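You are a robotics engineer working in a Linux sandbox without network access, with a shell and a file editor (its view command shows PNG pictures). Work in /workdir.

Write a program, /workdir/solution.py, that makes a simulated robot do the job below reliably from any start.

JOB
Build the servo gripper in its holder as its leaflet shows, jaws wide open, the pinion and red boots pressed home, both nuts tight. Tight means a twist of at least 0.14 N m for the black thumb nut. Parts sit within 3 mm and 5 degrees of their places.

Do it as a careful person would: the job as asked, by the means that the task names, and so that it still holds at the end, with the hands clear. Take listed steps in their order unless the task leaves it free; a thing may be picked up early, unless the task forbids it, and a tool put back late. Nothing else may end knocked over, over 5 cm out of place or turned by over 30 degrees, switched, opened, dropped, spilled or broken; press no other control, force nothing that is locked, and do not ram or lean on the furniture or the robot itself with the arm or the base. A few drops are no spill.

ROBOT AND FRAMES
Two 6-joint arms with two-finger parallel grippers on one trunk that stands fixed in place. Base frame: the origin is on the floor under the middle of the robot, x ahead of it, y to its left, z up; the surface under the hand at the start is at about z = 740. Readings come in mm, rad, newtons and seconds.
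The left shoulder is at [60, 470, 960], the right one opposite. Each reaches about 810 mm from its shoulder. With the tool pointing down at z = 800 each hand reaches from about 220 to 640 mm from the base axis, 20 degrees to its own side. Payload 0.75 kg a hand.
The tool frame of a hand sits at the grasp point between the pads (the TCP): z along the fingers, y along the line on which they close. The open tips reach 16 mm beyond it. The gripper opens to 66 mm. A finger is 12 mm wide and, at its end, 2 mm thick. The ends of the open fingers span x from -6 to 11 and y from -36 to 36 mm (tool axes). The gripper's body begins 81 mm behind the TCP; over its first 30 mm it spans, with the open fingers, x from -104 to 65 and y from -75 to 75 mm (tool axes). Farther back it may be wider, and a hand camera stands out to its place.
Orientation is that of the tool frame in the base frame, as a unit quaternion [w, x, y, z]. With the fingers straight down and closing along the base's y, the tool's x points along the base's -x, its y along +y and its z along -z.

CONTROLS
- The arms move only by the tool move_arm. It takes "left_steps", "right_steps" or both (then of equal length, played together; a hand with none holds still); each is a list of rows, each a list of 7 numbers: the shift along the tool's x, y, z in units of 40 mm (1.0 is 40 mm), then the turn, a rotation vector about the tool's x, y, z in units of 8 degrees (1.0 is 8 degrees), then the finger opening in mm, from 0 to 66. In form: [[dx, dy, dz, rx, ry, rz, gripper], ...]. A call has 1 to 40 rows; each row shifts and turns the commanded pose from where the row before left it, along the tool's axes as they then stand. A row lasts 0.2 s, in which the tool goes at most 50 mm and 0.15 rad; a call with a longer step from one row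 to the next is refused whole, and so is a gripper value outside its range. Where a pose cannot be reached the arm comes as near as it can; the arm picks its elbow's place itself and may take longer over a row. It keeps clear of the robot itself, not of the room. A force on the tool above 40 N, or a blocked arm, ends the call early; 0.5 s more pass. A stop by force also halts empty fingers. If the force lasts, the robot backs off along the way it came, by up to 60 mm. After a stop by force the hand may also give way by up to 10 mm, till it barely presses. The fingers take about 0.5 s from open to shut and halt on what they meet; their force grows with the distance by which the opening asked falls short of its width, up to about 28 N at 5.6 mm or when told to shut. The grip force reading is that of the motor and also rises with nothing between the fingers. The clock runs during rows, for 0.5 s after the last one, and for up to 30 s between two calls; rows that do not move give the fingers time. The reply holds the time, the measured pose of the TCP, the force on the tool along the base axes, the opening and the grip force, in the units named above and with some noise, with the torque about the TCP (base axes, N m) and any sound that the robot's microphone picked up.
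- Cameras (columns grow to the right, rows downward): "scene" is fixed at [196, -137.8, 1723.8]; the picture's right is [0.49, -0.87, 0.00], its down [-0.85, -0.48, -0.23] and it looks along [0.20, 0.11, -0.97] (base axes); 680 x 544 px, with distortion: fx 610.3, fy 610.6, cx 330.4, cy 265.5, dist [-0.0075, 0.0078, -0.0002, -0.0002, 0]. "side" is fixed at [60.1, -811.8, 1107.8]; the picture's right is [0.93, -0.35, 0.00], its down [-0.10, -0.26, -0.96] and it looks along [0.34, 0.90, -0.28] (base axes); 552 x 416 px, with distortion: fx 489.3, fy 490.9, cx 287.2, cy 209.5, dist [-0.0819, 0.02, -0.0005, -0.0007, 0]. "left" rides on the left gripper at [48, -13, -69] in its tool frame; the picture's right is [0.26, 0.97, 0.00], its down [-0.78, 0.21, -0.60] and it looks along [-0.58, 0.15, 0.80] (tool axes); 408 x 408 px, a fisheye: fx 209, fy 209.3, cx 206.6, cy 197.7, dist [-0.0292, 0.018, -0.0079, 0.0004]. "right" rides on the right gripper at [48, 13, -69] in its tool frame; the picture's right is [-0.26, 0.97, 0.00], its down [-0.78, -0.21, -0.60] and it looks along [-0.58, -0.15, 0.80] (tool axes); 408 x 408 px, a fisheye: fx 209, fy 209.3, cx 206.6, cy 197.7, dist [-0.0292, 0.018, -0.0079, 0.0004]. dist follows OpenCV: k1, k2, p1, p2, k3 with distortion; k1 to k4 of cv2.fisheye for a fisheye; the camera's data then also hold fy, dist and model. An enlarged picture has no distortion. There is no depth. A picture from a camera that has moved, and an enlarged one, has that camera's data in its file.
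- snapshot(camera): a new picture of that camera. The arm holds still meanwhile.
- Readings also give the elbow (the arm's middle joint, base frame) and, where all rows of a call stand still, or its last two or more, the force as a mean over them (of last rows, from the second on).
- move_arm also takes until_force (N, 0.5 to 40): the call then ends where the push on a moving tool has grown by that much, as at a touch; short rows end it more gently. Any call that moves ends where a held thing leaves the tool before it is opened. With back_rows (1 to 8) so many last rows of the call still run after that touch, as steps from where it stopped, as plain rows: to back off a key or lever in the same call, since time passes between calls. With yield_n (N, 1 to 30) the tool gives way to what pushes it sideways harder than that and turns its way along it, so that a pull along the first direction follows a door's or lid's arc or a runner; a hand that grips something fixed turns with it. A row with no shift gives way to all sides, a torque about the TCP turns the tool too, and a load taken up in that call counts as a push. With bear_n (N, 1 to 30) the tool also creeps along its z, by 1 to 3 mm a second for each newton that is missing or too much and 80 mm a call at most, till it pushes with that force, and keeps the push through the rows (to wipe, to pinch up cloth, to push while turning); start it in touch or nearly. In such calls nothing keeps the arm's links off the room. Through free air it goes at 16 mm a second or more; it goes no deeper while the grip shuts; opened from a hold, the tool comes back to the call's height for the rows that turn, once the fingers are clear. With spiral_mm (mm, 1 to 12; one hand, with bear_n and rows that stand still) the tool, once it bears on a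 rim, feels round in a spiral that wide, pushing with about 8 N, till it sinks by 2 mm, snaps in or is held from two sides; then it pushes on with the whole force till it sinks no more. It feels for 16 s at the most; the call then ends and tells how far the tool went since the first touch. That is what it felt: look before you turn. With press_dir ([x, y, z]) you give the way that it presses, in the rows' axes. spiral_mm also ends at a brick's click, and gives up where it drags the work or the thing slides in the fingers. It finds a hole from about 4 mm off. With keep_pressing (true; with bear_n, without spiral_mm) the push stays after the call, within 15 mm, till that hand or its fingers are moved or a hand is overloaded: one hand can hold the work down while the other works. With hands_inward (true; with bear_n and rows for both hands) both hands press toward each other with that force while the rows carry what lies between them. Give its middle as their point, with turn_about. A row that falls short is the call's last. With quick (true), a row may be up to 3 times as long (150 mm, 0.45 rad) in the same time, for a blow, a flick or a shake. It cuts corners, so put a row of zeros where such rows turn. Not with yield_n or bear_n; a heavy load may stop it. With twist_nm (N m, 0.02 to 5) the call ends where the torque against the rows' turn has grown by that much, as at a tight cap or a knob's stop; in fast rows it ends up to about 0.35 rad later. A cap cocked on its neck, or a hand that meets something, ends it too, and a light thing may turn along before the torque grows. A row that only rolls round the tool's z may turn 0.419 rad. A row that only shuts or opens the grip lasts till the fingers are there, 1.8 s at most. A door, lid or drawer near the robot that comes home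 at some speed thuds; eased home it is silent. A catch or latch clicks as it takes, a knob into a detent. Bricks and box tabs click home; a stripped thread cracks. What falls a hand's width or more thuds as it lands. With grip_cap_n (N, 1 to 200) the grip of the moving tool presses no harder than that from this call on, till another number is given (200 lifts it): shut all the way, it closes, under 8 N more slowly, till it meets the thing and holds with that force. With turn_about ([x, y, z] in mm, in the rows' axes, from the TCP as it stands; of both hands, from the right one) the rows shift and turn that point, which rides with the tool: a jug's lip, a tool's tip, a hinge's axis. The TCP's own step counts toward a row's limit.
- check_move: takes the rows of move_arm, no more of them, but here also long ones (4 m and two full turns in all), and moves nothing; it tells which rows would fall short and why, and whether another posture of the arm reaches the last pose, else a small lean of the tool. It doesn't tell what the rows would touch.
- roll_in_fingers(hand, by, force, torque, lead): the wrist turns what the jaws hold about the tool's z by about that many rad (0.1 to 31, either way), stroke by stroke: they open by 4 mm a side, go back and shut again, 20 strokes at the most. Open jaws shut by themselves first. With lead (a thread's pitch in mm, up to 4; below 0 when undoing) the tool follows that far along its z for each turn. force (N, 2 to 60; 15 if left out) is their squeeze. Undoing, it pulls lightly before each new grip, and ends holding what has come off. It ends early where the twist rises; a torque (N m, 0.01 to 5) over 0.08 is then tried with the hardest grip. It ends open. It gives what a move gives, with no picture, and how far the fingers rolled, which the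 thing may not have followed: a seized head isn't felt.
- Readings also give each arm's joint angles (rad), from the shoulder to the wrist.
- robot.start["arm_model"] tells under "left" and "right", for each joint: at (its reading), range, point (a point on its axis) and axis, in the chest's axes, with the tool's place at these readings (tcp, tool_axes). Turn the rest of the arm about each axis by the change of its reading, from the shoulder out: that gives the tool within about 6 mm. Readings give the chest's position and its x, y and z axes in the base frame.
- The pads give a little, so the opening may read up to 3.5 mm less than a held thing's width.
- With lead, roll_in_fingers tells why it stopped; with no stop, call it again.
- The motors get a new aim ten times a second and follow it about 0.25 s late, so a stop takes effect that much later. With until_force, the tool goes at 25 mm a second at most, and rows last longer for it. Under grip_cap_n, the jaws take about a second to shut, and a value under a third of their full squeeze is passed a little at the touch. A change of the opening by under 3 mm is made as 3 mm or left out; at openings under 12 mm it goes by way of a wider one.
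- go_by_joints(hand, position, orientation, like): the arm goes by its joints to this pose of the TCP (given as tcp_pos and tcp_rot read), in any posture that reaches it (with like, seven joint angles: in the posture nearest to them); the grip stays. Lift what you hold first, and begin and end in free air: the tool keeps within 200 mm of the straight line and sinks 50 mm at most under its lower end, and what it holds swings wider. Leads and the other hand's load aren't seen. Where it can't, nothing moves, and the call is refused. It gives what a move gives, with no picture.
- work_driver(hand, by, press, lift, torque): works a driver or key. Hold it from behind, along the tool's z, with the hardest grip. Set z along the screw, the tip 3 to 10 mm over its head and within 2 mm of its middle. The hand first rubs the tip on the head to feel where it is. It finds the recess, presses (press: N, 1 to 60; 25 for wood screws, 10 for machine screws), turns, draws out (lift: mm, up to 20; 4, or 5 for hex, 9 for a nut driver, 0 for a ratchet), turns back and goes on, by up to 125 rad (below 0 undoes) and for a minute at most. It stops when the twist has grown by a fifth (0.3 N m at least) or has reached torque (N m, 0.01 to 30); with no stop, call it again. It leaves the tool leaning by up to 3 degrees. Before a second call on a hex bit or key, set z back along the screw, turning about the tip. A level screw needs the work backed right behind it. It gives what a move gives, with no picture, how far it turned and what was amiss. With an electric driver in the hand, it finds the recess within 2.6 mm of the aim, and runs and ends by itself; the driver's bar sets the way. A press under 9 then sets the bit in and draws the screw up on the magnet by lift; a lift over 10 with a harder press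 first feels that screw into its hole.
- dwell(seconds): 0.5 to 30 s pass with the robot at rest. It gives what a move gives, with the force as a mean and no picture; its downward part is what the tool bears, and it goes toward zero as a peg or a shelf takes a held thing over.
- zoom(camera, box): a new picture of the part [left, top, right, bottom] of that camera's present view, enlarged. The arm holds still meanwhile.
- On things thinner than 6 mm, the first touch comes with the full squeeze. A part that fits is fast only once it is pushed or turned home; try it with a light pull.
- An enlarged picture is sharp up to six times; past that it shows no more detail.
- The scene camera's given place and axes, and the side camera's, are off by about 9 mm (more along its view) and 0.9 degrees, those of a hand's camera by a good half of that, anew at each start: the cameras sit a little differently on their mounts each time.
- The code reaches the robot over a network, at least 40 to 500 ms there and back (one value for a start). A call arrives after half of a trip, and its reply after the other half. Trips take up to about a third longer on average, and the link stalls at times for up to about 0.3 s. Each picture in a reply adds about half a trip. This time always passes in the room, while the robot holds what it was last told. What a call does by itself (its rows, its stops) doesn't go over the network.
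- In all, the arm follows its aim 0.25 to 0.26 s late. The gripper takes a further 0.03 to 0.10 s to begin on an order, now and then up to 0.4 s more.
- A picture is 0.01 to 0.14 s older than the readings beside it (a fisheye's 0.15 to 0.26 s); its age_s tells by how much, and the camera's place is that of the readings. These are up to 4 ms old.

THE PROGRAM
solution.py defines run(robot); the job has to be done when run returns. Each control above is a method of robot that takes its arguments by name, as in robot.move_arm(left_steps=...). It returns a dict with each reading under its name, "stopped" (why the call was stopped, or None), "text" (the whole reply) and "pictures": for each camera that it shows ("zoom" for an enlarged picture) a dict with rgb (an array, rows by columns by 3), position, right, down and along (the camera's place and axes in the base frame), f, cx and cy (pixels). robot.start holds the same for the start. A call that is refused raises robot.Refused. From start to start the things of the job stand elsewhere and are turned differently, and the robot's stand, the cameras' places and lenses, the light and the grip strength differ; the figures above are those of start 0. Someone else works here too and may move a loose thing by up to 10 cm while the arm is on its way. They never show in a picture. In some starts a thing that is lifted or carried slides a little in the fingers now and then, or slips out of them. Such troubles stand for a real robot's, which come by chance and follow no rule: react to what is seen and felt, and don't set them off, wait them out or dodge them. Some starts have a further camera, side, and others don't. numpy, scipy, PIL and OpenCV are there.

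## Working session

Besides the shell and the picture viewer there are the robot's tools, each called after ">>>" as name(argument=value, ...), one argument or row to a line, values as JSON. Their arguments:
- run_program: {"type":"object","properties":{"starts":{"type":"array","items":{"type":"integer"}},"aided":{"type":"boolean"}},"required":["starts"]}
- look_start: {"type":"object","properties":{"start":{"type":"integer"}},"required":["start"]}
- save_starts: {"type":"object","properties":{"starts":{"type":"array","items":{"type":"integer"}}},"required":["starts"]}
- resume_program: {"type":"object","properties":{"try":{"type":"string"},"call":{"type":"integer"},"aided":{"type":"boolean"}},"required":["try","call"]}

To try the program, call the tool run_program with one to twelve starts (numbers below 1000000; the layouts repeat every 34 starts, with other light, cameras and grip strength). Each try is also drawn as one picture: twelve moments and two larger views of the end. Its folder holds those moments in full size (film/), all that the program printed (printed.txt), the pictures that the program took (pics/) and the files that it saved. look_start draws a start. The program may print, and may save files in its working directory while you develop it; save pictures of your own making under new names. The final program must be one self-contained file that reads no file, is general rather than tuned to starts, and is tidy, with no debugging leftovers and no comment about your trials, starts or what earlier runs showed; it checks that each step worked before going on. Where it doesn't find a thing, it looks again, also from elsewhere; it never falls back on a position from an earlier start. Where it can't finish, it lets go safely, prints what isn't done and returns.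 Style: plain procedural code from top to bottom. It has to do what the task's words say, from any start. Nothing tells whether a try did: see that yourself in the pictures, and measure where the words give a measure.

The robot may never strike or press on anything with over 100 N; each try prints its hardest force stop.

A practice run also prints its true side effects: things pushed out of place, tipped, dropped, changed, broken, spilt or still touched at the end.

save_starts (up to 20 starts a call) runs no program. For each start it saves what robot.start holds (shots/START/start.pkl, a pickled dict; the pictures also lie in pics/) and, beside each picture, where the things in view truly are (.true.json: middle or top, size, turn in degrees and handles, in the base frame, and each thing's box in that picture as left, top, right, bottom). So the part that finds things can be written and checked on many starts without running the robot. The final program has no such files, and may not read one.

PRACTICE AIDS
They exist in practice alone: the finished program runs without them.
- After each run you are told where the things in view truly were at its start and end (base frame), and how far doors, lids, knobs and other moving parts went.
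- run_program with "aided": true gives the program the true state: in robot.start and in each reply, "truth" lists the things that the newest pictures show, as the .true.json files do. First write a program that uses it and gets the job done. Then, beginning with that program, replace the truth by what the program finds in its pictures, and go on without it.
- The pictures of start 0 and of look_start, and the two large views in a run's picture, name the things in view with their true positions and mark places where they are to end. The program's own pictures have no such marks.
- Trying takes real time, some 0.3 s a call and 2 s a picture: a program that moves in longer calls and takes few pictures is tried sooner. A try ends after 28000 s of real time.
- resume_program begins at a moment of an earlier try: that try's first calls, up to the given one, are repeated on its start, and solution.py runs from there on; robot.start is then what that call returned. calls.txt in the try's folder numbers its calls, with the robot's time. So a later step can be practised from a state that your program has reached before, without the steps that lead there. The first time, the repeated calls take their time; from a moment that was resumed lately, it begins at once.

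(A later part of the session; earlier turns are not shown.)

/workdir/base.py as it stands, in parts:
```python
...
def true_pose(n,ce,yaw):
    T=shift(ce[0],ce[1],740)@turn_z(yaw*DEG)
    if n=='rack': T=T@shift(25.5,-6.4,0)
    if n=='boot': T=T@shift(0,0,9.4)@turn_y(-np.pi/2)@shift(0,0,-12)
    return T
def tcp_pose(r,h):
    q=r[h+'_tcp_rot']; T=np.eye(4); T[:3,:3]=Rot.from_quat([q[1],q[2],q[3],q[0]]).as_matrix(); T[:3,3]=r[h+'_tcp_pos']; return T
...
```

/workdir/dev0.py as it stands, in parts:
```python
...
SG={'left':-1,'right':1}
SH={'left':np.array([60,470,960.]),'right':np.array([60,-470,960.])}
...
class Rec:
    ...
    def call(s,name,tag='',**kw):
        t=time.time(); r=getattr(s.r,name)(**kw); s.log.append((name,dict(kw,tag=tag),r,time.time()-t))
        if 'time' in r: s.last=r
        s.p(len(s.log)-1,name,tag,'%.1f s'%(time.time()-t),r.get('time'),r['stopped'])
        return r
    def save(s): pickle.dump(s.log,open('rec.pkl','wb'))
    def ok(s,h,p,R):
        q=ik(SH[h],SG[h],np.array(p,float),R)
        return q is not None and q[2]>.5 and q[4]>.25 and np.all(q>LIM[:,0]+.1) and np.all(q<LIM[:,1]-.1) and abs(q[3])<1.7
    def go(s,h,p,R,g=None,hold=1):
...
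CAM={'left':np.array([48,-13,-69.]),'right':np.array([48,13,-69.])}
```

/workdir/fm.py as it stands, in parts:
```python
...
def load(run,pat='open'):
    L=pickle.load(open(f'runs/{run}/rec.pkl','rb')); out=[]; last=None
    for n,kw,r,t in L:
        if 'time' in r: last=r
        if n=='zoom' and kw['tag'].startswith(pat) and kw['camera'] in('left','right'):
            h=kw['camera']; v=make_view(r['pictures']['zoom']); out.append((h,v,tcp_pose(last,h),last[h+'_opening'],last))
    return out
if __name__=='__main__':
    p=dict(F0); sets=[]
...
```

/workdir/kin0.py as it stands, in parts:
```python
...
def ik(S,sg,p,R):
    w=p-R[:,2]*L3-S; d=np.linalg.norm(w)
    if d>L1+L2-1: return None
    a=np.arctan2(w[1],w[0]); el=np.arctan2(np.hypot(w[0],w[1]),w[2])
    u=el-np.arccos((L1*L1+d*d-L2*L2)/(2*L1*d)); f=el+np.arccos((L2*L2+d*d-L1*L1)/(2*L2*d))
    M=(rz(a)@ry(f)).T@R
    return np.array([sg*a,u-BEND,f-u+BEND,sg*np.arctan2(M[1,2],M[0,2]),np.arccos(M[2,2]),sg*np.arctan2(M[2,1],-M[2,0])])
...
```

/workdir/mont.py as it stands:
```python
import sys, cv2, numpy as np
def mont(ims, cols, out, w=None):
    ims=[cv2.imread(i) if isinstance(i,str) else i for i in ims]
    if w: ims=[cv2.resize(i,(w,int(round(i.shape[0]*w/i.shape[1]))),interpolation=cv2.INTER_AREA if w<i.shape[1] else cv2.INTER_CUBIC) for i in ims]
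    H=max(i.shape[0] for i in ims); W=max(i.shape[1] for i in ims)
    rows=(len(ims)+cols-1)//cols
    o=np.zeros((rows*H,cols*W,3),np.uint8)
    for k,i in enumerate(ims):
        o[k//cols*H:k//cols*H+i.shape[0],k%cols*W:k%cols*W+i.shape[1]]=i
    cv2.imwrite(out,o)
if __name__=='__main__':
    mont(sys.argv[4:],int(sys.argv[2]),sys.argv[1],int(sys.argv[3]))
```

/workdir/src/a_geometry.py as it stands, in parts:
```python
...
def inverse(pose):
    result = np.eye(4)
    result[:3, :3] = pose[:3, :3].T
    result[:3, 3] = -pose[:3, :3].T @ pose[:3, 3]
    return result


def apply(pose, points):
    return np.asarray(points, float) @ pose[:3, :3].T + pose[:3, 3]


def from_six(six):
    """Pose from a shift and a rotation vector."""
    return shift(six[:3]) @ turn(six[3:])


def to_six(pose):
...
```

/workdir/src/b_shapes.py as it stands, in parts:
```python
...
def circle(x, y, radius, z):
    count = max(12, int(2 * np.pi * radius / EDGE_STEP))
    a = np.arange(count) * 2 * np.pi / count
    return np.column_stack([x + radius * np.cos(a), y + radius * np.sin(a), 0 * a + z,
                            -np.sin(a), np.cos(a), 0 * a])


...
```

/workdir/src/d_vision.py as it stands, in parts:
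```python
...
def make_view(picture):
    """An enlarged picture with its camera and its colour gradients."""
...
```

View /workdir/v/h_005_start8_left.png

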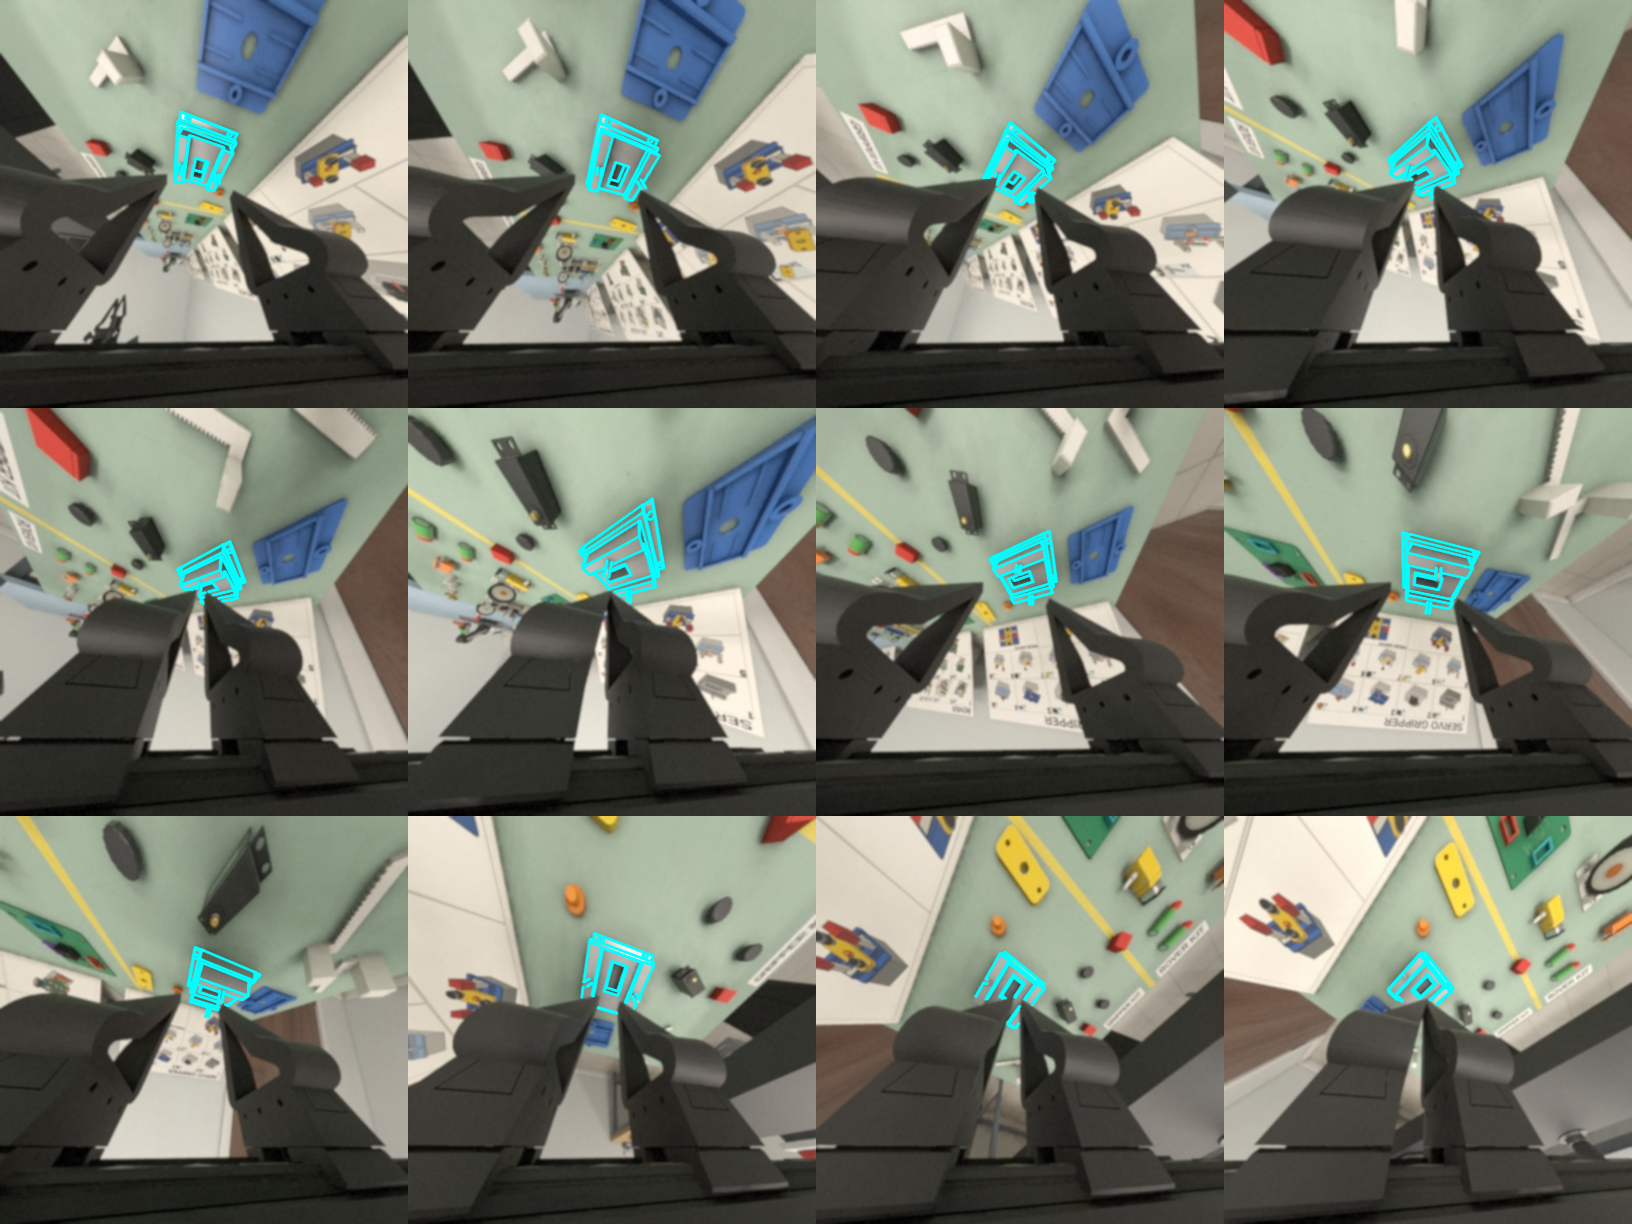

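```bash
cd /workdir && cat > src/e_arm.py <<'E'
# ---------------------------------------------------------------------------
# The arm's kinematics. Six joint angles, from the shoulder to the wrist.
# ---------------------------------------------------------------------------

HANDS = ("left", "right")
UPPER_ARM, FOREARM, HAND_LENGTH, ELBOW_BEND = 305.9, 300.0, 199.7, 0.196


def about_z(angle):
    c, s = np.cos(angle), np.sin(angle)
    return np.array([[c, -s, 0], [s, c, 0], [0, 0, 1]])


def about_y(angle):
    c, s = np.cos(angle), np.sin(angle)
    return np.array([[c, 0, s], [0, 1, 0], [-s, 0, c]])


def arm_frames(arm, joints):
    """The tool's pose, and the axis of each joint with a point on it."""
    way, shoulder = arm["way"], arm["shoulder"]
    base = about_z(way * joints[0])
    elbow = shoulder + (base @ about_y(joints[1] + ELBOW_BEND))[:, 2] * UPPER_ARM
    fore = base @ about_y(joints[1] + joints[2])
    wrist = elbow + fore[:, 2] * FOREARM
    rolled = fore @ about_z(way * joints[3])
    pose = np.eye(4)
    pose[:3, :3] = rolled @ about_y(joints[4]) @ about_z(way * joints[5])
    pose[:3, 3] = wrist + pose[:3, 2] * HAND_LENGTH
    axes = np.array([way * UP, base[:, 1], base[:, 1], way * fore[:, 2], rolled[:, 1], way * pose[:3, 2]])
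    return pose, axes, np.array([shoulder, shoulder, elbow, wrist, wrist, wrist])


def tool_pose(arm, joints):
    return arm_frames(arm, joints)[0]


def jacobian(arm, joints):
    """Shift (mm) and turn (rad) of the tool, along the base axes, for each joint."""
    pose, axes, points = arm_frames(arm, joints)
    return np.vstack([np.cross(axes, pose[:3, 3] - points).T, axes.T])


def joints_for(arm, pose):
    """The elbow-up posture for a pose, or None where it is out of reach."""
    wrist = pose[:3, 3] - pose[:3, 2] * HAND_LENGTH - arm["shoulder"]
    reach = np.linalg.norm(wrist)
    if not 60 < reach < UPPER_ARM + FOREARM - 0.5:
        return None
    heading, slope = np.arctan2(wrist[1], wrist[0]), np.arccos(wrist[2] / reach)
    upper = slope - np.arccos((UPPER_ARM ** 2 + reach ** 2 - FOREARM ** 2) / (2 * UPPER_ARM * reach))
    fore = slope + np.arccos((FOREARM ** 2 + reach ** 2 - UPPER_ARM ** 2) / (2 * FOREARM * reach))
    rest = (about_z(heading) @ about_y(fore)).T @ pose[:3, :3]
    way = arm["way"]
    return np.array([way * heading, upper - ELBOW_BEND, fore - upper + ELBOW_BEND,
                     way * np.arctan2(rest[1, 2], rest[0, 2]), np.arccos(np.clip(rest[2, 2], -1, 1)),
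                     way * np.arctan2(rest[2, 1], -rest[2, 0])])


E
cat > t5.py <<'E'
from base import *
ARM={'left':dict(way=-1,shoulder=np.array([60,470,960.])),'right':dict(way=1,shoulder=np.array([60,-470,960.]))}
for run in('005_start0','005_start2','005_start8','006_start0','006_start8','006_start14'):
    L=pickle.load(open(f'runs/{run}/rec.pkl','rb'))
    for h in ARM:
        A=ARM[h]; q=np.delete(L[0][2][h+'_joint angles'],2); cmd=tool_pose(A,q); R=[]; qp=q
        for n,kw,r,_ in L[1:]:
            if n=='move_arm' and h+'_steps' in kw:
                for row in kw[h+'_steps']:
                    row=np.array(row); cmd=cmd@from_six(np.r_[row[:3]*40,row[3:6]*8*DEG])
                if r['stopped']: break
                qc=joints_for(A,cmd); q=np.delete(r[h+'_joint angles'],2)
                tau=jacobian(A,q).T@np.r_[np.array(r[h+'_wrist_force'])/1000,r[h+'_torque']]
                R.append(np.r_[qc-q,tau,np.sign(qc-qp)*(abs(qc-qp)>.03),q,to_six(tcp_pose(r,h)@inverse(tool_pose(A,q)))[3:]]); qp=qc
        R=np.array(R); print(run,h,len(R))
        if run=='005_start0' and h=='left': np.set_printoptions(precision=1); print(np.c_[R[:,:6]*1000,R[:,6:12]*10,R[:,12:18]][:16]); np.set_printoptions(precision=2)
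        o=[]
        for j in range(6):
            X=np.c_[R[:,6+j],np.ones(len(R))]; c=np.linalg.lstsq(X,R[:,j],rcond=None)[0]; m=R[:,12+j]!=0
            o.append('K%.0f o%.1f r%.1f f%.1f~%.1f'%(-1/c[0],c[1]*1000,np.std(R[:,j]-X@c)*1000,np.median((R[:,j]-c[1])[m]*R[m,12+j])*1000,np.std((R[:,j]-c[1])[m]*R[m,12+j])*1000))
        print('  ',' | '.join(o))
E
export OMP_NUM_THREADS=1 OPENBLAS_NUM_THREADS=1; time python3 t5.py
```

```text
005_start0 left 16
[[ 14.8   0.6   0.6 -14.  -10.6  14.8   0.5   1.6 -23.5  -0.  -12.4   0.2  -1.   -1.    1.   -0.   -1.   -1. ]
 [  1.1  11.5  -7.   -6.4  -9.2  -4.5  -7.4   2.6  30.    2.2  23.2   0.6   1.    1.   -1.   -1.   -1.   -1. ]
 [  3.9   4.2   0.5  -6.2  -8.5   0.8  -4.2   8.6  33.8   1.7  26.8  -0.3  -0.    1.   -1.   -0.   -0.   -0. ]
 [  2.2  11.5 -10.9  -3.4   1.8   8.7 -11.   16.8  40.4   3.2  35.3   0.1   1.    1.   -1.   -1.    1.    1. ]
 [  1.8 -28.2  12.2  -6.5  -9.1   8.7  19.7  -1.3 -42.3  -0.7 -40.6   0.7   0.   -1.    1.   -1.   -1.    1. ]
 [ -0.8 -24.3   2.6   3.3  -2.4   1.9 -12.2  -0.2 -41.    1.2 -35.1  -0.7  -1.   -1.    1.    1.   -1.    1. ]
 [  0.7   0.9   8.1  -5.1 -10.7   4.4  -0.8  14.4  41.1  -0.9  34.3   0.6   1.    1.   -1.   -1.    1.    1. ]
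 [ -2.1   4.7  14.1  -5.4 -12.4   5.3   0.2 -24.3 -15.7   1.1  -3.3   0.4   1.    0.    1.   -1.   -1.    1. ]
 [  2.4 -22.4   0.5  -5.9   0.2   2.7   0.5   6.6 -34.7   0.6 -27.5   0.8   1.   -1.    1.   -1.   -1.    1. ]
 [  0.2  10.1 -13.2  -2.2   4.1  -1.9  -1.2  13.5  38.4   3.   28.6   0.1   1.    1.   -1.   -1.    1.    1. ]
 [  0.3  -1.    6.1  -9.6  -7.7  12.2   5.7 -16.7 -21.    0.1 -10.2   0.6  -0.   -0.    1.   -1.   -1.    1. ]
 [ -0.4 -22.6   9.8 -15.   -7.1  10.8   7.1  21.9 -16.9  -1.3 -10.   -0.6   0.   -1.    1.   -1.   -1.    1. ]
 [  1.4  10.4  -8.1   4.8   3.8  -1.9  -8.6  -2.7  25.2   0.7  15.8  -0.6   1.    1.   -1.    1.    1.    0. ]
 [  1.9  12.3 -12.8  -4.5   2.9   3.  -13.2   3.8  30.4   6.   25.2   0.5   1.    1.   -1.   -1.    1.    1. ]
 [  0.9 -16.5   2.7  -2.8   1.4   0.7  12.3   4.7 -29.3  -3.  -27.1   0.7   1.   -1.    1.   -0.    0.    1. ]
 [  9.8  -1.4   0.6 -12.    5.4   9.8  -0.7  -3.  -29.1  -1.4 -19.1  -0.   -1.   -1.    1.    1.    1.   -1. ]]
   K-347903 o2.4 r4.1 f-1.4~3.9 | K1045 o-2.9 r14.1 f14.0~8.1 | K612 o0.2 r6.6 f6.5~6.1 | K-135 o-6.3 r4.9 f-0.3~5.1 | K-7137 o-3.6 r6.1 f5.5~4.7 | K-1082 o4.7 r5.4 f-1.0~5.4
005_start0 right 16
   K193882 o0.8 r2.7 f-0.3~2.2 | K-218 o-15.2 r11.5 f11.5~9.8 | K1525 o5.8 r10.7 f3.6~10.5 | K99 o0.6 r5.1 f1.8~4.8 | K3368 o-4.9 r7.3 f4.5~6.6 | K-34 o0.9 r5.3 f0.4~5.5
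005_start2 left 16
   K-1120 o1.0 r2.7 f0.2~3.0 | K404 o-6.9 r14.6 f14.6~10.0 | K1411 o3.7 r10.5 f2.4~10.5 | K445 o-3.3 r5.3 f2.1~5.4 | K1724 o-1.9 r6.8 f2.7~6.8 | K114263 o2.6 r4.9 f1.3~5.4
005_start2 right 16
   K-783 o-0.9 r3.6 f0.3~3.8 | K161 o-1.6 r11.1 f12.5~7.5 | K1573 o3.5 r7.7 f2.1~8.0 | K685 o-5.1 r5.8 f1.8~5.3 | K811 o-4.1 r6.1 f2.3~5.9 | K-61 o3.4 r5.6 f-0.1~5.7
005_start8 left 16
   K982 o1.7 r2.9 f0.7~2.9 | K-165 o-11.6 r11.8 f12.9~9.9 | K508 o-0.9 r3.4 f8.6~3.5 | K139 o-4.6 r4.9 f4.1~4.4 | K-3004 o-1.0 r6.1 f4.4~4.6 | K-33 o4.9 r3.9 f1.3~3.6
005_start8 right 16
   K1442 o1.0 r2.7 f-1.5~2.2 | K421 o-10.9 r13.4 f12.9~8.9 | K1601 o7.2 r9.5 f3.1~9.7 | K92 o-0.6 r4.9 f1.3~5.5 | K5042 o-5.7 r5.7 f1.9~5.5 | K-41 o-1.1 r4.6 f0.9~5.0
006_start0 left 17
   K186 o5.1 r4.6 f-3.4~3.4 | K378 o3.7 r12.5 f11.9~8.7 | K629 o-3.7 r4.2 f7.2~4.9 | K40 o-7.9 r4.7 f3.5~6.6 | K2963 o-1.4 r4.0 f3.6~3.4 | K-33 o5.0 r5.8 f0.4~7.7
006_start0 right 33
   K-507 o1.2 r3.6 f2.1~4.4 | K2984 o-4.6 r10.0 f8.7~6.9 | K894 o3.8 r7.3 f6.1~7.7 | K56 o-0.2 r5.1 f3.0~5.2 | K-1321 o-1.2 r5.9 f5.5~4.7 | K-20 o0.8 r5.4 f4.0~5.4
006_start8 left 23
   K569 o2.2 r4.0 f-0.0~4.0 | K-187 o-7.8 r10.4 f9.5~8.4 | K998 o2.0 r9.0 f5.1~10.4 | K67 o-3.6 r4.9 f1.6~6.5 | K1503 o-0.3 r6.3 f2.5~7.6 | K-16 o3.5 r4.2 f2.6~5.3
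006_start8 right 27
   K-270 o1.6 r1.5 f1.1~2.5 | K318 o-4.1 r11.8 f10.1~9.1 | K2889 o5.5 r6.3 f1.8~7.9 | K74 o-3.6 r5.4 f6.4~5.3 | K1538 o-2.9 r5.4 f3.4~6.0 | K-10 o-1.7 r3.6 f3.8~4.5
006_start14 left 25
   K-631 o2.9 r3.0 f1.5~3.6 | K-824 o-11.1 r7.9 f5.6~7.2 | K1685 o4.3 r4.3 f2.8~4.7 | K129 o5.0 r4.6 f2.0~5.2 | K-5015 o-1.0 r5.6 f3.7~5.1 | K23 o1.3 r5.1 f3.0~5.3
006_start14 right 25
   K-783 o0.3 r4.3 f0.1~5.9 | K-427 o-3.8 r12.2 f12.5~7.5 | K597 o-1.1 r6.1 f7.9~7.3 | K111 o-7.5 r5.2 f4.3~5.9 | K-869 o0.4 r5.1 f5.2~5.8 | K-97 o4.8 r7.1 f7.2~7.1
real	0m0.586s
user	0m0.479s
sys	0m0.104s
```

```bash
cd /workdir && cat > solution.py <<'E'
import sys; sys.path.insert(0,'/workdir')
from base import *
import dev0
from dev0 import Rec, pose, DOWN, SG, SH, CAM
ARM={'left':dict(way=-1,shoulder=np.array([60,470,960.])),'right':dict(way=1,shoulder=np.array([60,-470,960.]))}
def run(robot):
    d=Rec(robot)
    try: body(d)
    finally: d.save()
def body(d):
    park={'left':[300,400,1050],'right':[300,-480,1050]}
    for h in SG: d.go(h,park[h],DOWN)
    r=d.call('snapshot',camera='scene')
    t=[t for t in r['truth']+d.r.start['truth'] if t['name']=='gripper housing'][0]
    H=np.array(t['centre']); HP=true_pose('holder',H,t['yaw'])
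    rng=np.random.default_rng(int(H[0]+H[1]))
    for h in SG:
        A=ARM[h]; c0=d.r.start['pictures'][h]; C=inverse(tcp_pose(d.r.start,h))@make_view(c0)['pose']
        def look(tag):
            P=apply(inverse(tcp_pose(d.last,h)@C)@HP,SHAPES['holder']['corners']); rr=np.hypot(P[:,0],P[:,1]); u=P[:,:2]/rr[:,None]*np.arctan2(rr,P[:,2])[:,None]*c0['f']+[c0['cx'],c0['cy']]
            b=np.clip(np.r_[u.min(0)-12,u.max(0)+12],40,368)
            d.call('zoom',tag=tag,camera=h,box=[int(x) for x in b])
        d.call('zoom',tag='fingers',camera=h,box=[90,90,320,320])
        a0=np.degrees(np.arctan2(*(H-SH[h])[1::-1])); c=[]
        while len(c)<12:
            flip=rng.random()<.4
            R=pose(a0+rng.uniform(-65,65),rng.uniform(0,50),flip)
            view=R@np.array([-.4,-.1*SG[h],.9]); view/=np.linalg.norm(view)
            p=H-view*rng.uniform(140,200)-R@CAM[h]+rng.uniform(-15,15,3)
            if p[2]<845 or (p+R@[62,0,-69])[2]<850 or (p+R@[-102,0,-96])[2]<850 or not d.ok(h,p,R): 
                if rng.random()<.0003: break
                continue
            c.append((flip,dev0.ik(SH[h],SG[h],p,R)[5],p,R))
        c.sort(key=lambda x:x[1])
        for i,(f,_,p,R) in enumerate(c):
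            if i==0 or abs(_-c[i-1][1])>1.2: 
                if i: d.go(h,c[i-1][2]+[0,0,60]+(SH[h]-H)*.1,c[i-1][3],hold=0)
                d.go(h,p+[0,0,60]+(SH[h]-H)*.1,R,hold=0)
            d.go(h,p,R,hold=3); look('H')
            if i==len(c)//2:
                q0=d.q[h].copy()
                for k in range(45):
                    step=rng.choice([-1,1],6)*np.exp(rng.uniform(np.log(1),np.log(30),6))*1e-3*(rng.random(6)<.7)
                    q=d.q[h]+step; q=np.where(abs(q-q0)>[.03,.035,.045,.06,.06,.06],d.q[h]-step,q)
                    T=tool_pose(A,q); d.go(h,T[:3,3],T[:3,:3],hold=0)
                    if k%3==0: d.call('dwell',tag='w',seconds=1.0); look('S')
                    if k%9==0: d.call('dwell',tag='w',seconds=4.0)
        if c: d.go(h,p+[0,0,60]+(SH[h]-H)*.1,R,hold=0)
        d.go(h,park[h],DOWN,g=66)
E
```

```text
(no output)
```

>>> run_program(
  starts=[0,2,8],
  aided=true,
)

```text
start 0: the program ran to its end; ended at 308 s after 219 calls; force stops 0; side effects: none; picture: runs/007_start0/film.png
truly, at the start (base frame, mm): gripper servo middle [381.0, 93.0, 761.0], turned -78.0 degrees; guide plate middle [519.0, 86.0, 746.0], turned 10.0 degrees; gripper cover middle [408.0, -231.0, 744.0], turned 125.0 degrees; rack jaw middle [321.0, -243.0, 765.0], turned -106.0 degrees; rack jaw middle [290.0, 56.0, 765.0], turned -135.0 degrees; pinion middle [393.0, -153.0, 752.0], turned -139.0 degrees; finger boot middle [578.0, -190.0, 749.0], turned 178.0 degrees; black thumb nut middle [414.0, -97.0, 748.0], turned -86.0 degrees; finger boot middle [503.0, -173.0, 749.0], turned 71.0 degrees; black thumb nut middle [594.0, -50.0, 748.0], turned -105.0 degrees; yellow gear motor middle [405.0, -325.0, 751.0],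 turned -90.0 degrees; battery middle [328.0, -325.0, 747.0], turned -86.0 degrees; battery middle [286.0, -325.0, 747.0], turned -93.0 degrees; rover wheel middle [406.0, -405.0, 771.0], turned 0.0 degrees; gripper housing middle [485.0, -55.0, 778.0], turned -90.0 degrees; bumper middle [303.0, -435.0, 749.0], turned -96.0 degrees
truly, at the end (base frame, mm): gripper servo middle [381.0, 93.0, 761.0], turned -78.0 degrees; guide plate middle [519.0, 86.0, 746.0], turned 10.0 degrees; gripper cover middle [408.0, -231.0, 744.0], turned 125.0 degrees; rack jaw middle [321.0, -243.0, 765.0], turned -106.0 degrees; rack jaw middle [290.0, 56.0, 765.0], turned -135.0 degrees; pinion middle [393.0, -153.0, 752.0], turned -139.0 degrees; finger boot middle [578.0, -190.0, 749.0], turned 178.0 degrees; black thumb nut middle [414.0, -97.0, 748.0], turned -86.0 degrees; finger boot middle [503.0, -173.0, 749.0], turned 71.0 degrees; black thumb nut middle [594.0, -50.0, 748.0], turned -105.0 degrees; spacer sleeve middle [310.0, -520.0, 754.0], turned 90.0 degrees; bumper middle [303.0, -435.0, 749.0], turned -96.0 degrees; rover wheel middle [406.0, -405.0, 771.0], turned 0.0 degrees; spacer sleeve middle [316.0, -570.0, 754.0], turned 90.0 degrees; spacer sleeve middle [310.0, -620.0, 754.0], turned 90.0 degrees; battery middle [286.0, -325.0, 747.0], turned -93.0 degrees

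start 2: the program ran to its end; ended at 314 s after 219 calls; force stops 0; side effects: none; picture: runs/007_start2/film.png
truly, at the start (base frame, mm): gripper servo middle [377.0, -57.0, 761.0], turned -120.0 degrees; guide plate middle [494.0, 130.0, 746.0], turned -96.0 degrees; gripper cover middle [440.0, -165.0, 744.0], turned -132.0 degrees; rack jaw middle [359.0, 136.0, 765.0], turned 73.0 degrees; rack jaw middle [289.0, 196.0, 765.0], turned -169.0 degrees; pinion middle [356.0, -218.0, 752.0], turned -147.0 degrees; finger boot middle [287.0, 3.0, 749.0], turned 113.0 degrees; black thumb nut middle [521.0, -109.0, 748.0], turned -80.0 degrees; finger boot middle [399.0, 72.0, 749.0], turned -171.0 degrees; black thumb nut middle [312.0, 57.0, 748.0], turned -32.0 degrees; battery middle [328.0, -275.0, 747.0], turned -86.0 degrees; gripper housing middle [485.0, -5.0, 778.0], turned -90.0 degrees; battery middle [286.0, -275.0, 747.0], turned -93.0 degrees; yellow gear motor middle [405.0, -275.0, 751.0], turned -90.0 degrees; rover wheel middle [406.0, -355.0, 771.0], turned 0.0 degrees; bumper middle [303.0, -385.0, 749.0], turned -96.0 degrees
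truly, at the end (base frame, mm): gripper servo middle [377.0, -57.0, 761.0], turned -120.0 degrees; guide plate middle [494.0, 130.0, 746.0], turned -96.0 degrees; gripper cover middle [440.0, -165.0, 744.0], turned -132.0 degrees; rack jaw middle [359.0, 136.0, 765.0], turned 73.0 degrees; rack jaw middle [289.0, 196.0, 765.0], turned -169.0 degrees; pinion middle [356.0, -218.0, 752.0], turned -147.0 degrees; finger boot middle [287.0, 3.0, 749.0], turned 113.0 degrees; black thumb nut middle [521.0, -109.0, 748.0], turned -80.0 degrees; finger boot middle [399.0, 72.0, 749.0], turned -171.0 degrees; black thumb nut middle [312.0, 57.0, 748.0], turned -32.0 degrees; spacer sleeve middle [310.0, -470.0, 754.0], turned 90.0 degrees; spacer sleeve middle [316.0, -520.0, 754.0], turned 90.0 degrees; spacer sleeve middle [310.0, -570.0, 754.0], turned 90.0 degrees; bumper middle [303.0, -385.0, 749.0], turned -96.0 degrees; rover wheel middle [406.0, -355.0, 771.0], turned 0.0 degrees; rover chassis middle [480.0, -520.0, 780.0], turned -90.0 degrees

start 8: the program ran to its end; ended at 335 s after 223 calls; force stops 0; side effects: none; picture: runs/007_start8/film.png
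truly, at the start (base frame, mm): gripper servo middle [370.0, 6.0, 761.0], turned 152.0 degrees; guide plate middle [502.0, 174.0, 746.0], turned -177.0 degrees; gripper cover middle [566.0, -118.0, 744.0], turned -99.0 degrees; rack jaw middle [389.0, 195.0, 765.0], turned -139.0 degrees; rack jaw middle [357.0, 111.0, 765.0], turned 41.0 degrees; pinion middle [559.0, -35.0, 752.0], turned -14.0 degrees; finger boot middle [289.0, 6.0, 749.0], turned -174.0 degrees; black thumb nut middle [384.0, -76.0, 748.0], turned 70.0 degrees; finger boot middle [370.0, -148.0, 749.0], turned -160.0 degrees; black thumb nut middle [305.0, -55.0, 748.0], turned -122.0 degrees; battery middle [328.0, -225.0, 747.0], turned -86.0 degrees; battery middle [286.0, -225.0, 747.0], turned -93.0 degrees; gripper housing middle [485.0, 45.0, 778.0], turned -90.0 degrees; yellow gear motor middle [405.0, -225.0, 751.0], turned -90.0 degrees; rover wheel middle [406.0, -305.0, 771.0], turned 0.0 degrees; bumper middle [303.0, -335.0, 749.0], turned -96.0 degrees
truly, at the end (base frame, mm): gripper servo middle [370.0, 6.0, 761.0], turned 152.0 degrees; guide plate middle [502.0, 174.0, 746.0], turned -177.0 degrees; gripper cover middle [566.0, -118.0, 744.0], turned -99.0 degrees; rack jaw middle [389.0, 195.0, 765.0], turned -139.0 degrees; rack jaw middle [357.0, 111.0, 765.0], turned 41.0 degrees; pinion middle [559.0, -35.0, 752.0], turned -14.0 degrees; finger boot middle [289.0, 6.0, 749.0], turned -174.0 degrees; black thumb nut middle [384.0, -76.0, 748.0], turned 70.0 degrees; finger boot middle [370.0, -148.0, 749.0], turned -160.0 degrees; black thumb nut middle [305.0, -55.0, 748.0], turned -122.0 degrees; spacer sleeve middle [316.0, -470.0, 754.0], turned 90.0 degrees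; spacer sleeve middle [310.0, -520.0, 754.0], turned 90.0 degrees; spacer sleeve middle [310.0, -420.0, 754.0], turned 90.0 degrees; bumper middle [303.0, -335.0, 749.0], turned -96.0 degrees; rover chassis middle [480.0, -470.0, 780.0], turned -90.0 degrees; rover wheel middle [406.0, -305.0, 771.0], turned 0.0 degrees
```

```bash
cd /workdir && cat > t5.py <<'E'
from base import *
ARM={'left':dict(way=-1,shoulder=np.array([60,470,960.])),'right':dict(way=1,shoulder=np.array([60,-470,960.]))}
def series(run,h):
    L=pickle.load(open(f'runs/{run}/rec.pkl','rb'))
    A=ARM[h]; q=np.delete(L[0][2][h+'_joint angles'],2); cmd=tool_pose(A,q); R=[]; qp=q
    for n,kw,r,_ in L[1:]:
        if n=='move_arm' and h+'_steps' in kw:
            for row in kw[h+'_steps']:
                row=np.array(row); cmd=cmd@from_six(np.r_[row[:3]*40,row[3:6]*8*DEG])
            act=True
        elif n=='move_arm': act=False
        if n in('move_arm','dwell') and act:
            qc=joints_for(A,cmd); q=np.delete(r[h+'_joint angles'],2)
            R.append(dict(n=n,t=r['time'],qc=qc,q=q,w=np.r_[r[h+'_wrist_force'],r[h+'_torque']],J=jacobian(A,q),rows=len(kw.get(h+'_steps',[])),cmd=cmd,read=tcp_pose(r,h)))
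    return R
if __name__=='__main__':
    import matplotlib; matplotlib.use('Agg'); import matplotlib.pyplot as plt
    fig,ax=plt.subplots(6,2,figsize=(19,13))
    for c,(run,h) in enumerate([('007_start0','right'),('007_start8','left')]):
        R=series(run,h); i=[k for k,x in enumerate(R) if x['n']=='dwell']; R=R[i[0]-2:i[-1]+3]
        t=np.array([x['t'] for x in R])
        for j in range(6):
            ax[j,c].step(t,[1000*x['qc'][j] for x in R],where='pre'); ax[j,c].plot(t,[1000*x['q'][j] for x in R],'.-'); ax[j,c].grid()
    plt.tight_layout(); plt.savefig('v/a.png',dpi=90)
E
python3 t5.py
```

```text
Traceback (most recent call last):
  File "/workdir/t5.py", line 17, in <module>
    import matplotlib; matplotlib.use('Agg'); import matplotlib.pyplot as plt
    ^^^^^^^^^^^^^^^^^
ModuleNotFoundError: No module named 'matplotlib'
```

```bash
cd /workdir && cat > plot.py <<'E'
import cv2,numpy as np
COL=[(200,80,0),(0,100,255),(0,150,0),(0,0,200),(160,0,160),(90,90,90)]
def plot(curves,w=900,h=200,title='',line=True):
    im=np.full((h,w,3),255,np.uint8); X=np.concatenate([c[0] for c in curves]); Y=np.concatenate([c[1] for c in curves])
    x0,x1,y0,y1=X.min(),X.max()+1e-9,Y.min(),Y.max()+1e-9
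    f=lambda x,y:(int(45+(x-x0)/(x1-x0)*(w-55)),int(h-15-(y-y0)/(y1-y0)*(h-25)))
    def ticks(a,b):
        s=10**np.floor(np.log10((b-a)/3)); s*=[k for k in(1,2,5,10) if (b-a)/s/k<8][0]; return np.arange(np.ceil(a/s),b/s)*s
    for y in ticks(y0,y1): cv2.line(im,f(x0,y),f(x1,y),(220,220,220)); cv2.putText(im,'%.4g'%y,(0,f(x0,y)[1]+4),0,.35,(0,0,0))
    for x in ticks(x0,x1): cv2.line(im,f(x,y0),f(x,y1),(220,220,220)); cv2.putText(im,'%.4g'%x,(f(x,y0)[0]-8,h-2),0,.35,(0,0,0))
    for c,col in zip(curves,COL):
        P=[f(*p) for p in zip(c[0],c[1])]
        if line: cv2.polylines(im,[np.array(P)],False,col,1,cv2.LINE_AA)
        for p in P: cv2.circle(im,p,2,col,-1)
    cv2.putText(im,title,(50,12),0,.45,(0,0,0)); return im
E
cat > t6.py <<'E'
from t5 import *
from plot import plot
ims=[]
for j in range(6):
    for c,(run,h) in enumerate([('007_start0','right'),('007_start8','left')]):
        R=series(run,h); i=[k for k,x in enumerate(R) if x['n']=='dwell']; R=R[i[0]-2:i[-1]+3]
        t=np.array([x['t'] for x in R]); qc=np.array([1000*x['qc'][j] for x in R])
        ims.append(plot([(np.c_[t-.7,t].ravel()[1:],np.c_[np.r_[qc[0],qc[:-1]],qc].ravel()[1:]),(t,[1000*x['q'][j] for x in R])],title=f'{j}',h=220))
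mont(ims,2,'v/a.png')
E
python3 t6.py
```

```text
(no output)
```

View /workdir/v/a.png

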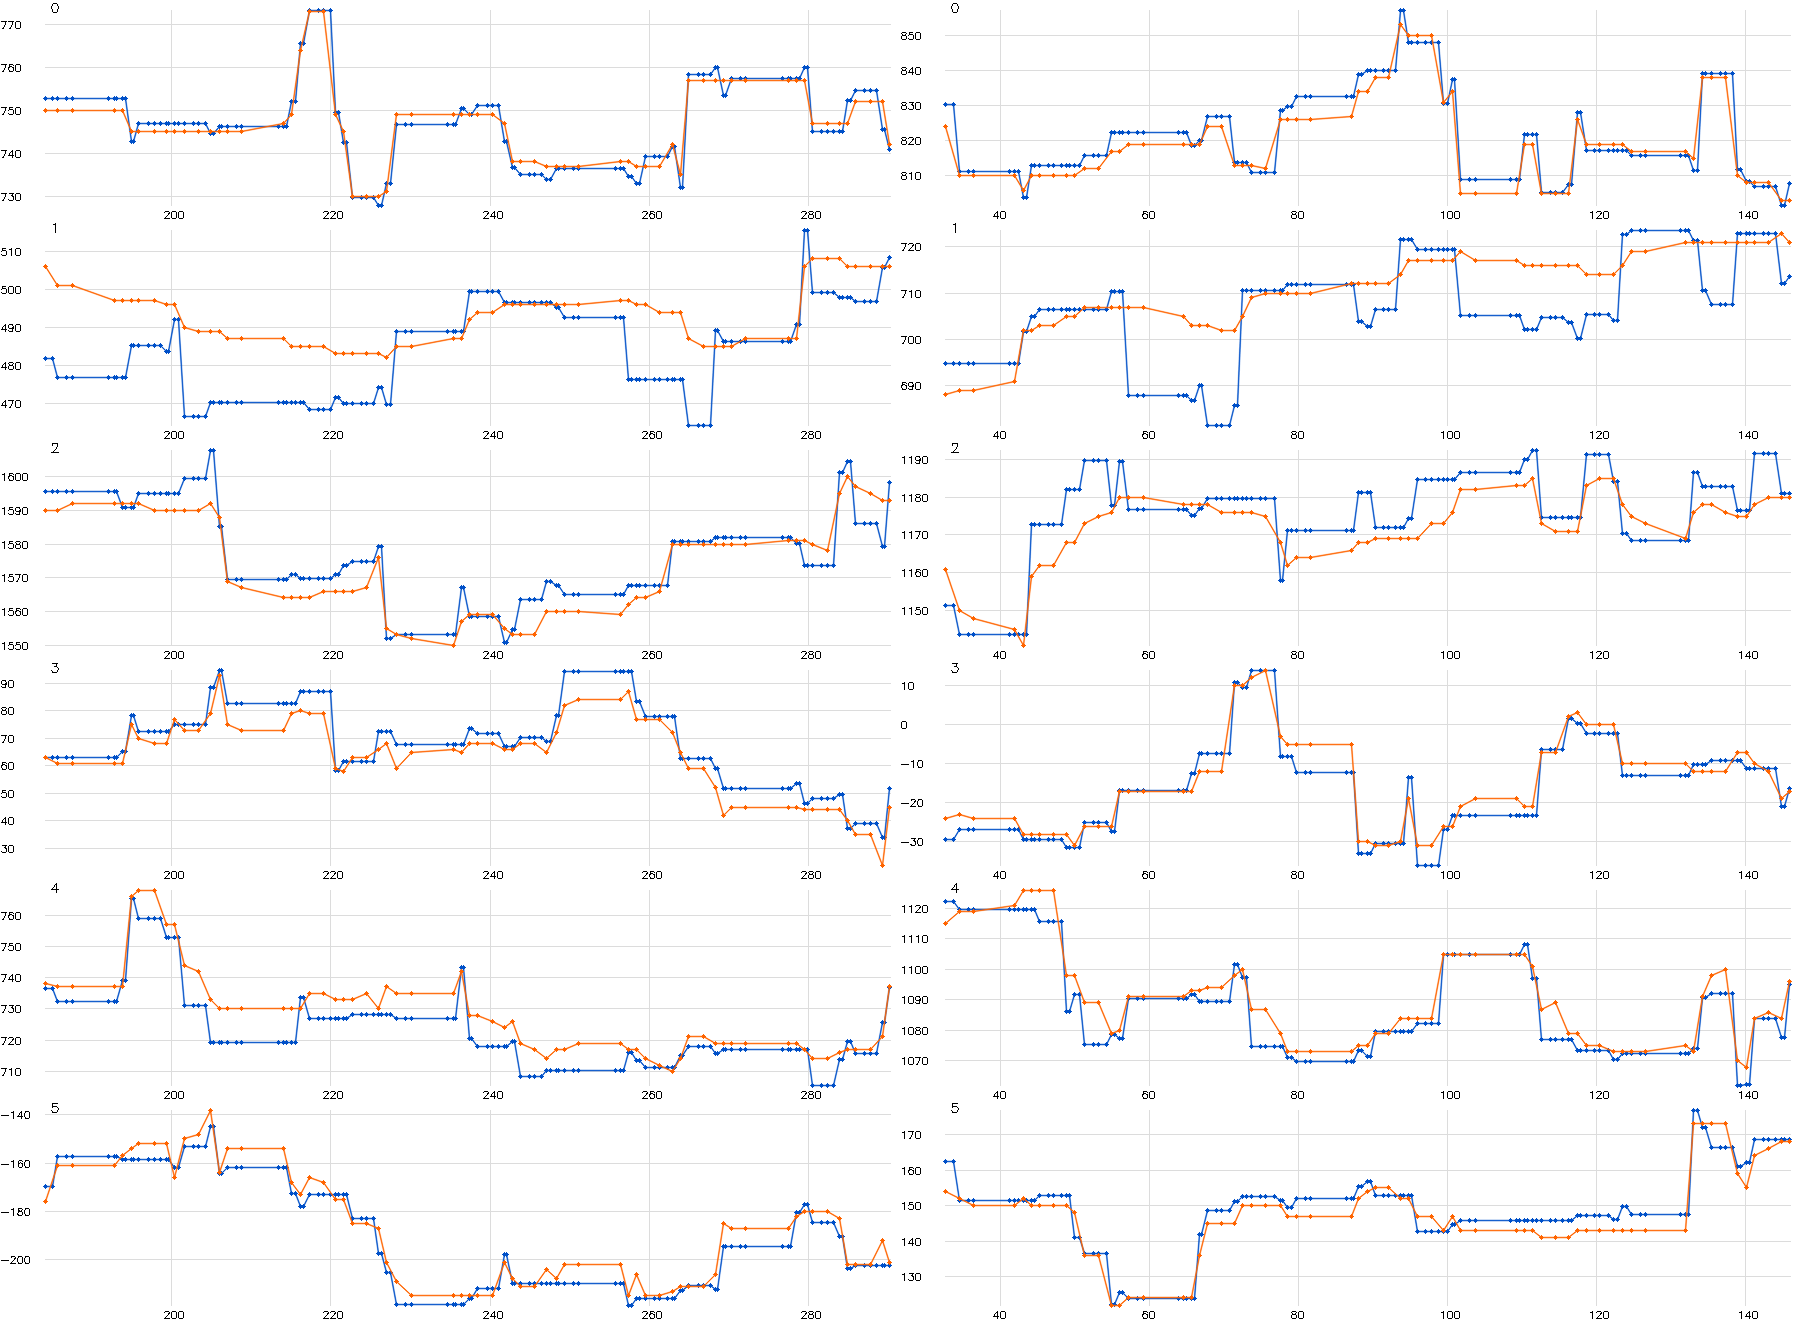

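```bash
cd /workdir && cat > t6.py <<'E'
from t5 import *
from plot import plot
ims=[]
for run,h in [('007_start0','right'),('007_start8','left'),('007_start2','left')]:
    R=series(run,h); i=[k for k,x in enumerate(R) if x['n']=='dwell']; R=R[i[0]-2:i[-1]+3]
    E=np.array([x['qc']-x['q'] for x in R])*1000; W=np.array([x['w'] for x in R])
    print(run,h,'fk mismatch',np.array([six(inverse(tool_pose(ARM[h],x['q']))@x['read']) for x in R]).std(0))
    print('mean',E.mean(0),'std',E.std(0)); print(np.corrcoef(E.T)[3:])
    X=np.c_[W,np.ones(len(W))]; c=np.linalg.lstsq(X,E,rcond=None)[0]; print('resid on wrench',(E-X@c).std(0)); print(c.T)
    J=R[0]['J']; print('Jv^T',J[:3].T/1000)
    m=[k for k in range(1,len(R)) if R[k]['n']=='move_arm']
    D=np.array([R[k]['qc']-R[k-1]['qc'] for k in m])*1000; DQ=np.array([R[k]['q']-R[k-1]['q'] for k in m])*1000
    for j in range(6): ims.append(plot([(D[:,j]+E[np.array(m)-1,j],DQ[:,j])],w=310,h=300,line=False,title=str(j)))
mont(ims,6,'v/a.png')
E
python3 t6.py
```

```text
007_start0 right fk mismatch [0.33 0.35 0.29 0.05 0.07 0.07]
mean [ 0.09 -9.14  2.74  4.41 -5.06 -3.  ] std [2.31 9.55 5.18 3.43 4.27 4.31]
[[-0.28  0.18 -0.07  1.   -0.09 -0.69]
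 [-0.    0.05 -0.33 -0.09  1.    0.07]
 [ 0.35 -0.08 -0.02 -0.69  0.07  1.  ]]
resid on wrench [2.08 2.06 3.65 3.22 3.64 3.96]
[[  0.48  -0.48  -0.22 -11.41  -5.41 -12.79  -0.49]
 [ -0.81   0.19   3.07  14.62   1.53  24.42  -4.08]
 [  1.13  -0.22   1.2    4.53  -4.62 -14.42   3.02]
 [  0.62  -0.87   0.11   3.28   1.03  13.12   4.68]
 [ -0.46   0.85   0.39  20.11   2.64  37.67  -4.83]
 [ -0.32   0.47  -0.11 -14.42  -7.7    4.32  -3.74]]
Jv^T [[-0.36  0.37  0.  ]
 [-0.08 -0.07 -0.52]
 [-0.25 -0.23 -0.32]
 [-0.09  0.1   0.01]
 [-0.15 -0.12 -0.06]
 [ 0.    0.    0.  ]]
007_start8 left fk mismatch [0.25 0.35 0.35 0.05 0.06 0.07]
mean [ 1.72 -4.03  4.47 -1.15 -3.37  1.95] std [2.53 8.34 6.27 2.86 4.28 3.18]
[[-0.24 -0.38  0.05  1.   -0.2  -0.28]
 [ 0.06 -0.07 -0.37 -0.2   1.    0.1 ]
 [ 0.07  0.05 -0.24 -0.28  0.1   1.  ]]
resid on wrench [2.32 2.8  3.15 2.31 3.77 2.78]
[[  0.92   0.74   0.09   0.84  -1.83  -0.94   1.75]
 [ -0.67   0.11   2.93  -9.29   9.99   8.61  -5.09]
 [ -0.57  -1.24   2.12  -1.36 -18.31   2.57   4.58]
 [  0.47   0.41  -0.11  10.08 -16.3  -13.31  -0.92]
 [  0.41   0.24  -0.51 -11.67   6.22  22.37  -3.41]
 [  0.33   0.35  -0.02  -3.49  14.05 -33.03   1.84]]
Jv^T [[-0.41 -0.38  0.  ]
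 [-0.06  0.06 -0.56]
 [-0.19  0.2  -0.32]
 [-0.13 -0.12 -0.  ]
 [-0.13  0.15 -0.04]
 [-0.   -0.    0.  ]]
007_start2 left fk mismatch [0.44 0.34 0.29 0.06 0.08 0.06]
mean [ 0.12 -9.95  3.74 -0.16 -4.44 -0.93] std [ 2.56 10.55  3.82  4.77  3.9   6.15]
[[-0.35 -0.02  0.02  1.   -0.19 -0.89]
 [ 0.05  0.42 -0.55 -0.19  1.    0.13]
 [ 0.35 -0.   -0.03 -0.89  0.13  1.  ]]
resid on wrench [2.29 2.66 3.16 4.56 3.36 5.87]
[[  0.48   0.65  -0.36   6.8   -7.78  -5.18  -0.28]
 [  0.11   0.42   3.13 -10.4   -2.18  -4.78  -4.58]
 [ -0.54  -1.28   0.4  -23.8    6.33  -8.71   3.44]
 [  0.01   0.3   -0.31 -21.45   7.49 -11.34  -0.04]
 [  0.99   0.65   0.85   0.31 -10.96   0.98  -3.7 ]
 [  0.24  -0.05   0.26  25.7  -14.6    3.96  -1.22]]
Jv^T [[-0.41 -0.39  0.  ]
 [-0.09  0.08 -0.57]
 [-0.25  0.22 -0.35]
 [-0.05 -0.08  0.03]
 [-0.17  0.06 -0.08]
 [-0.   -0.    0.  ]]
```

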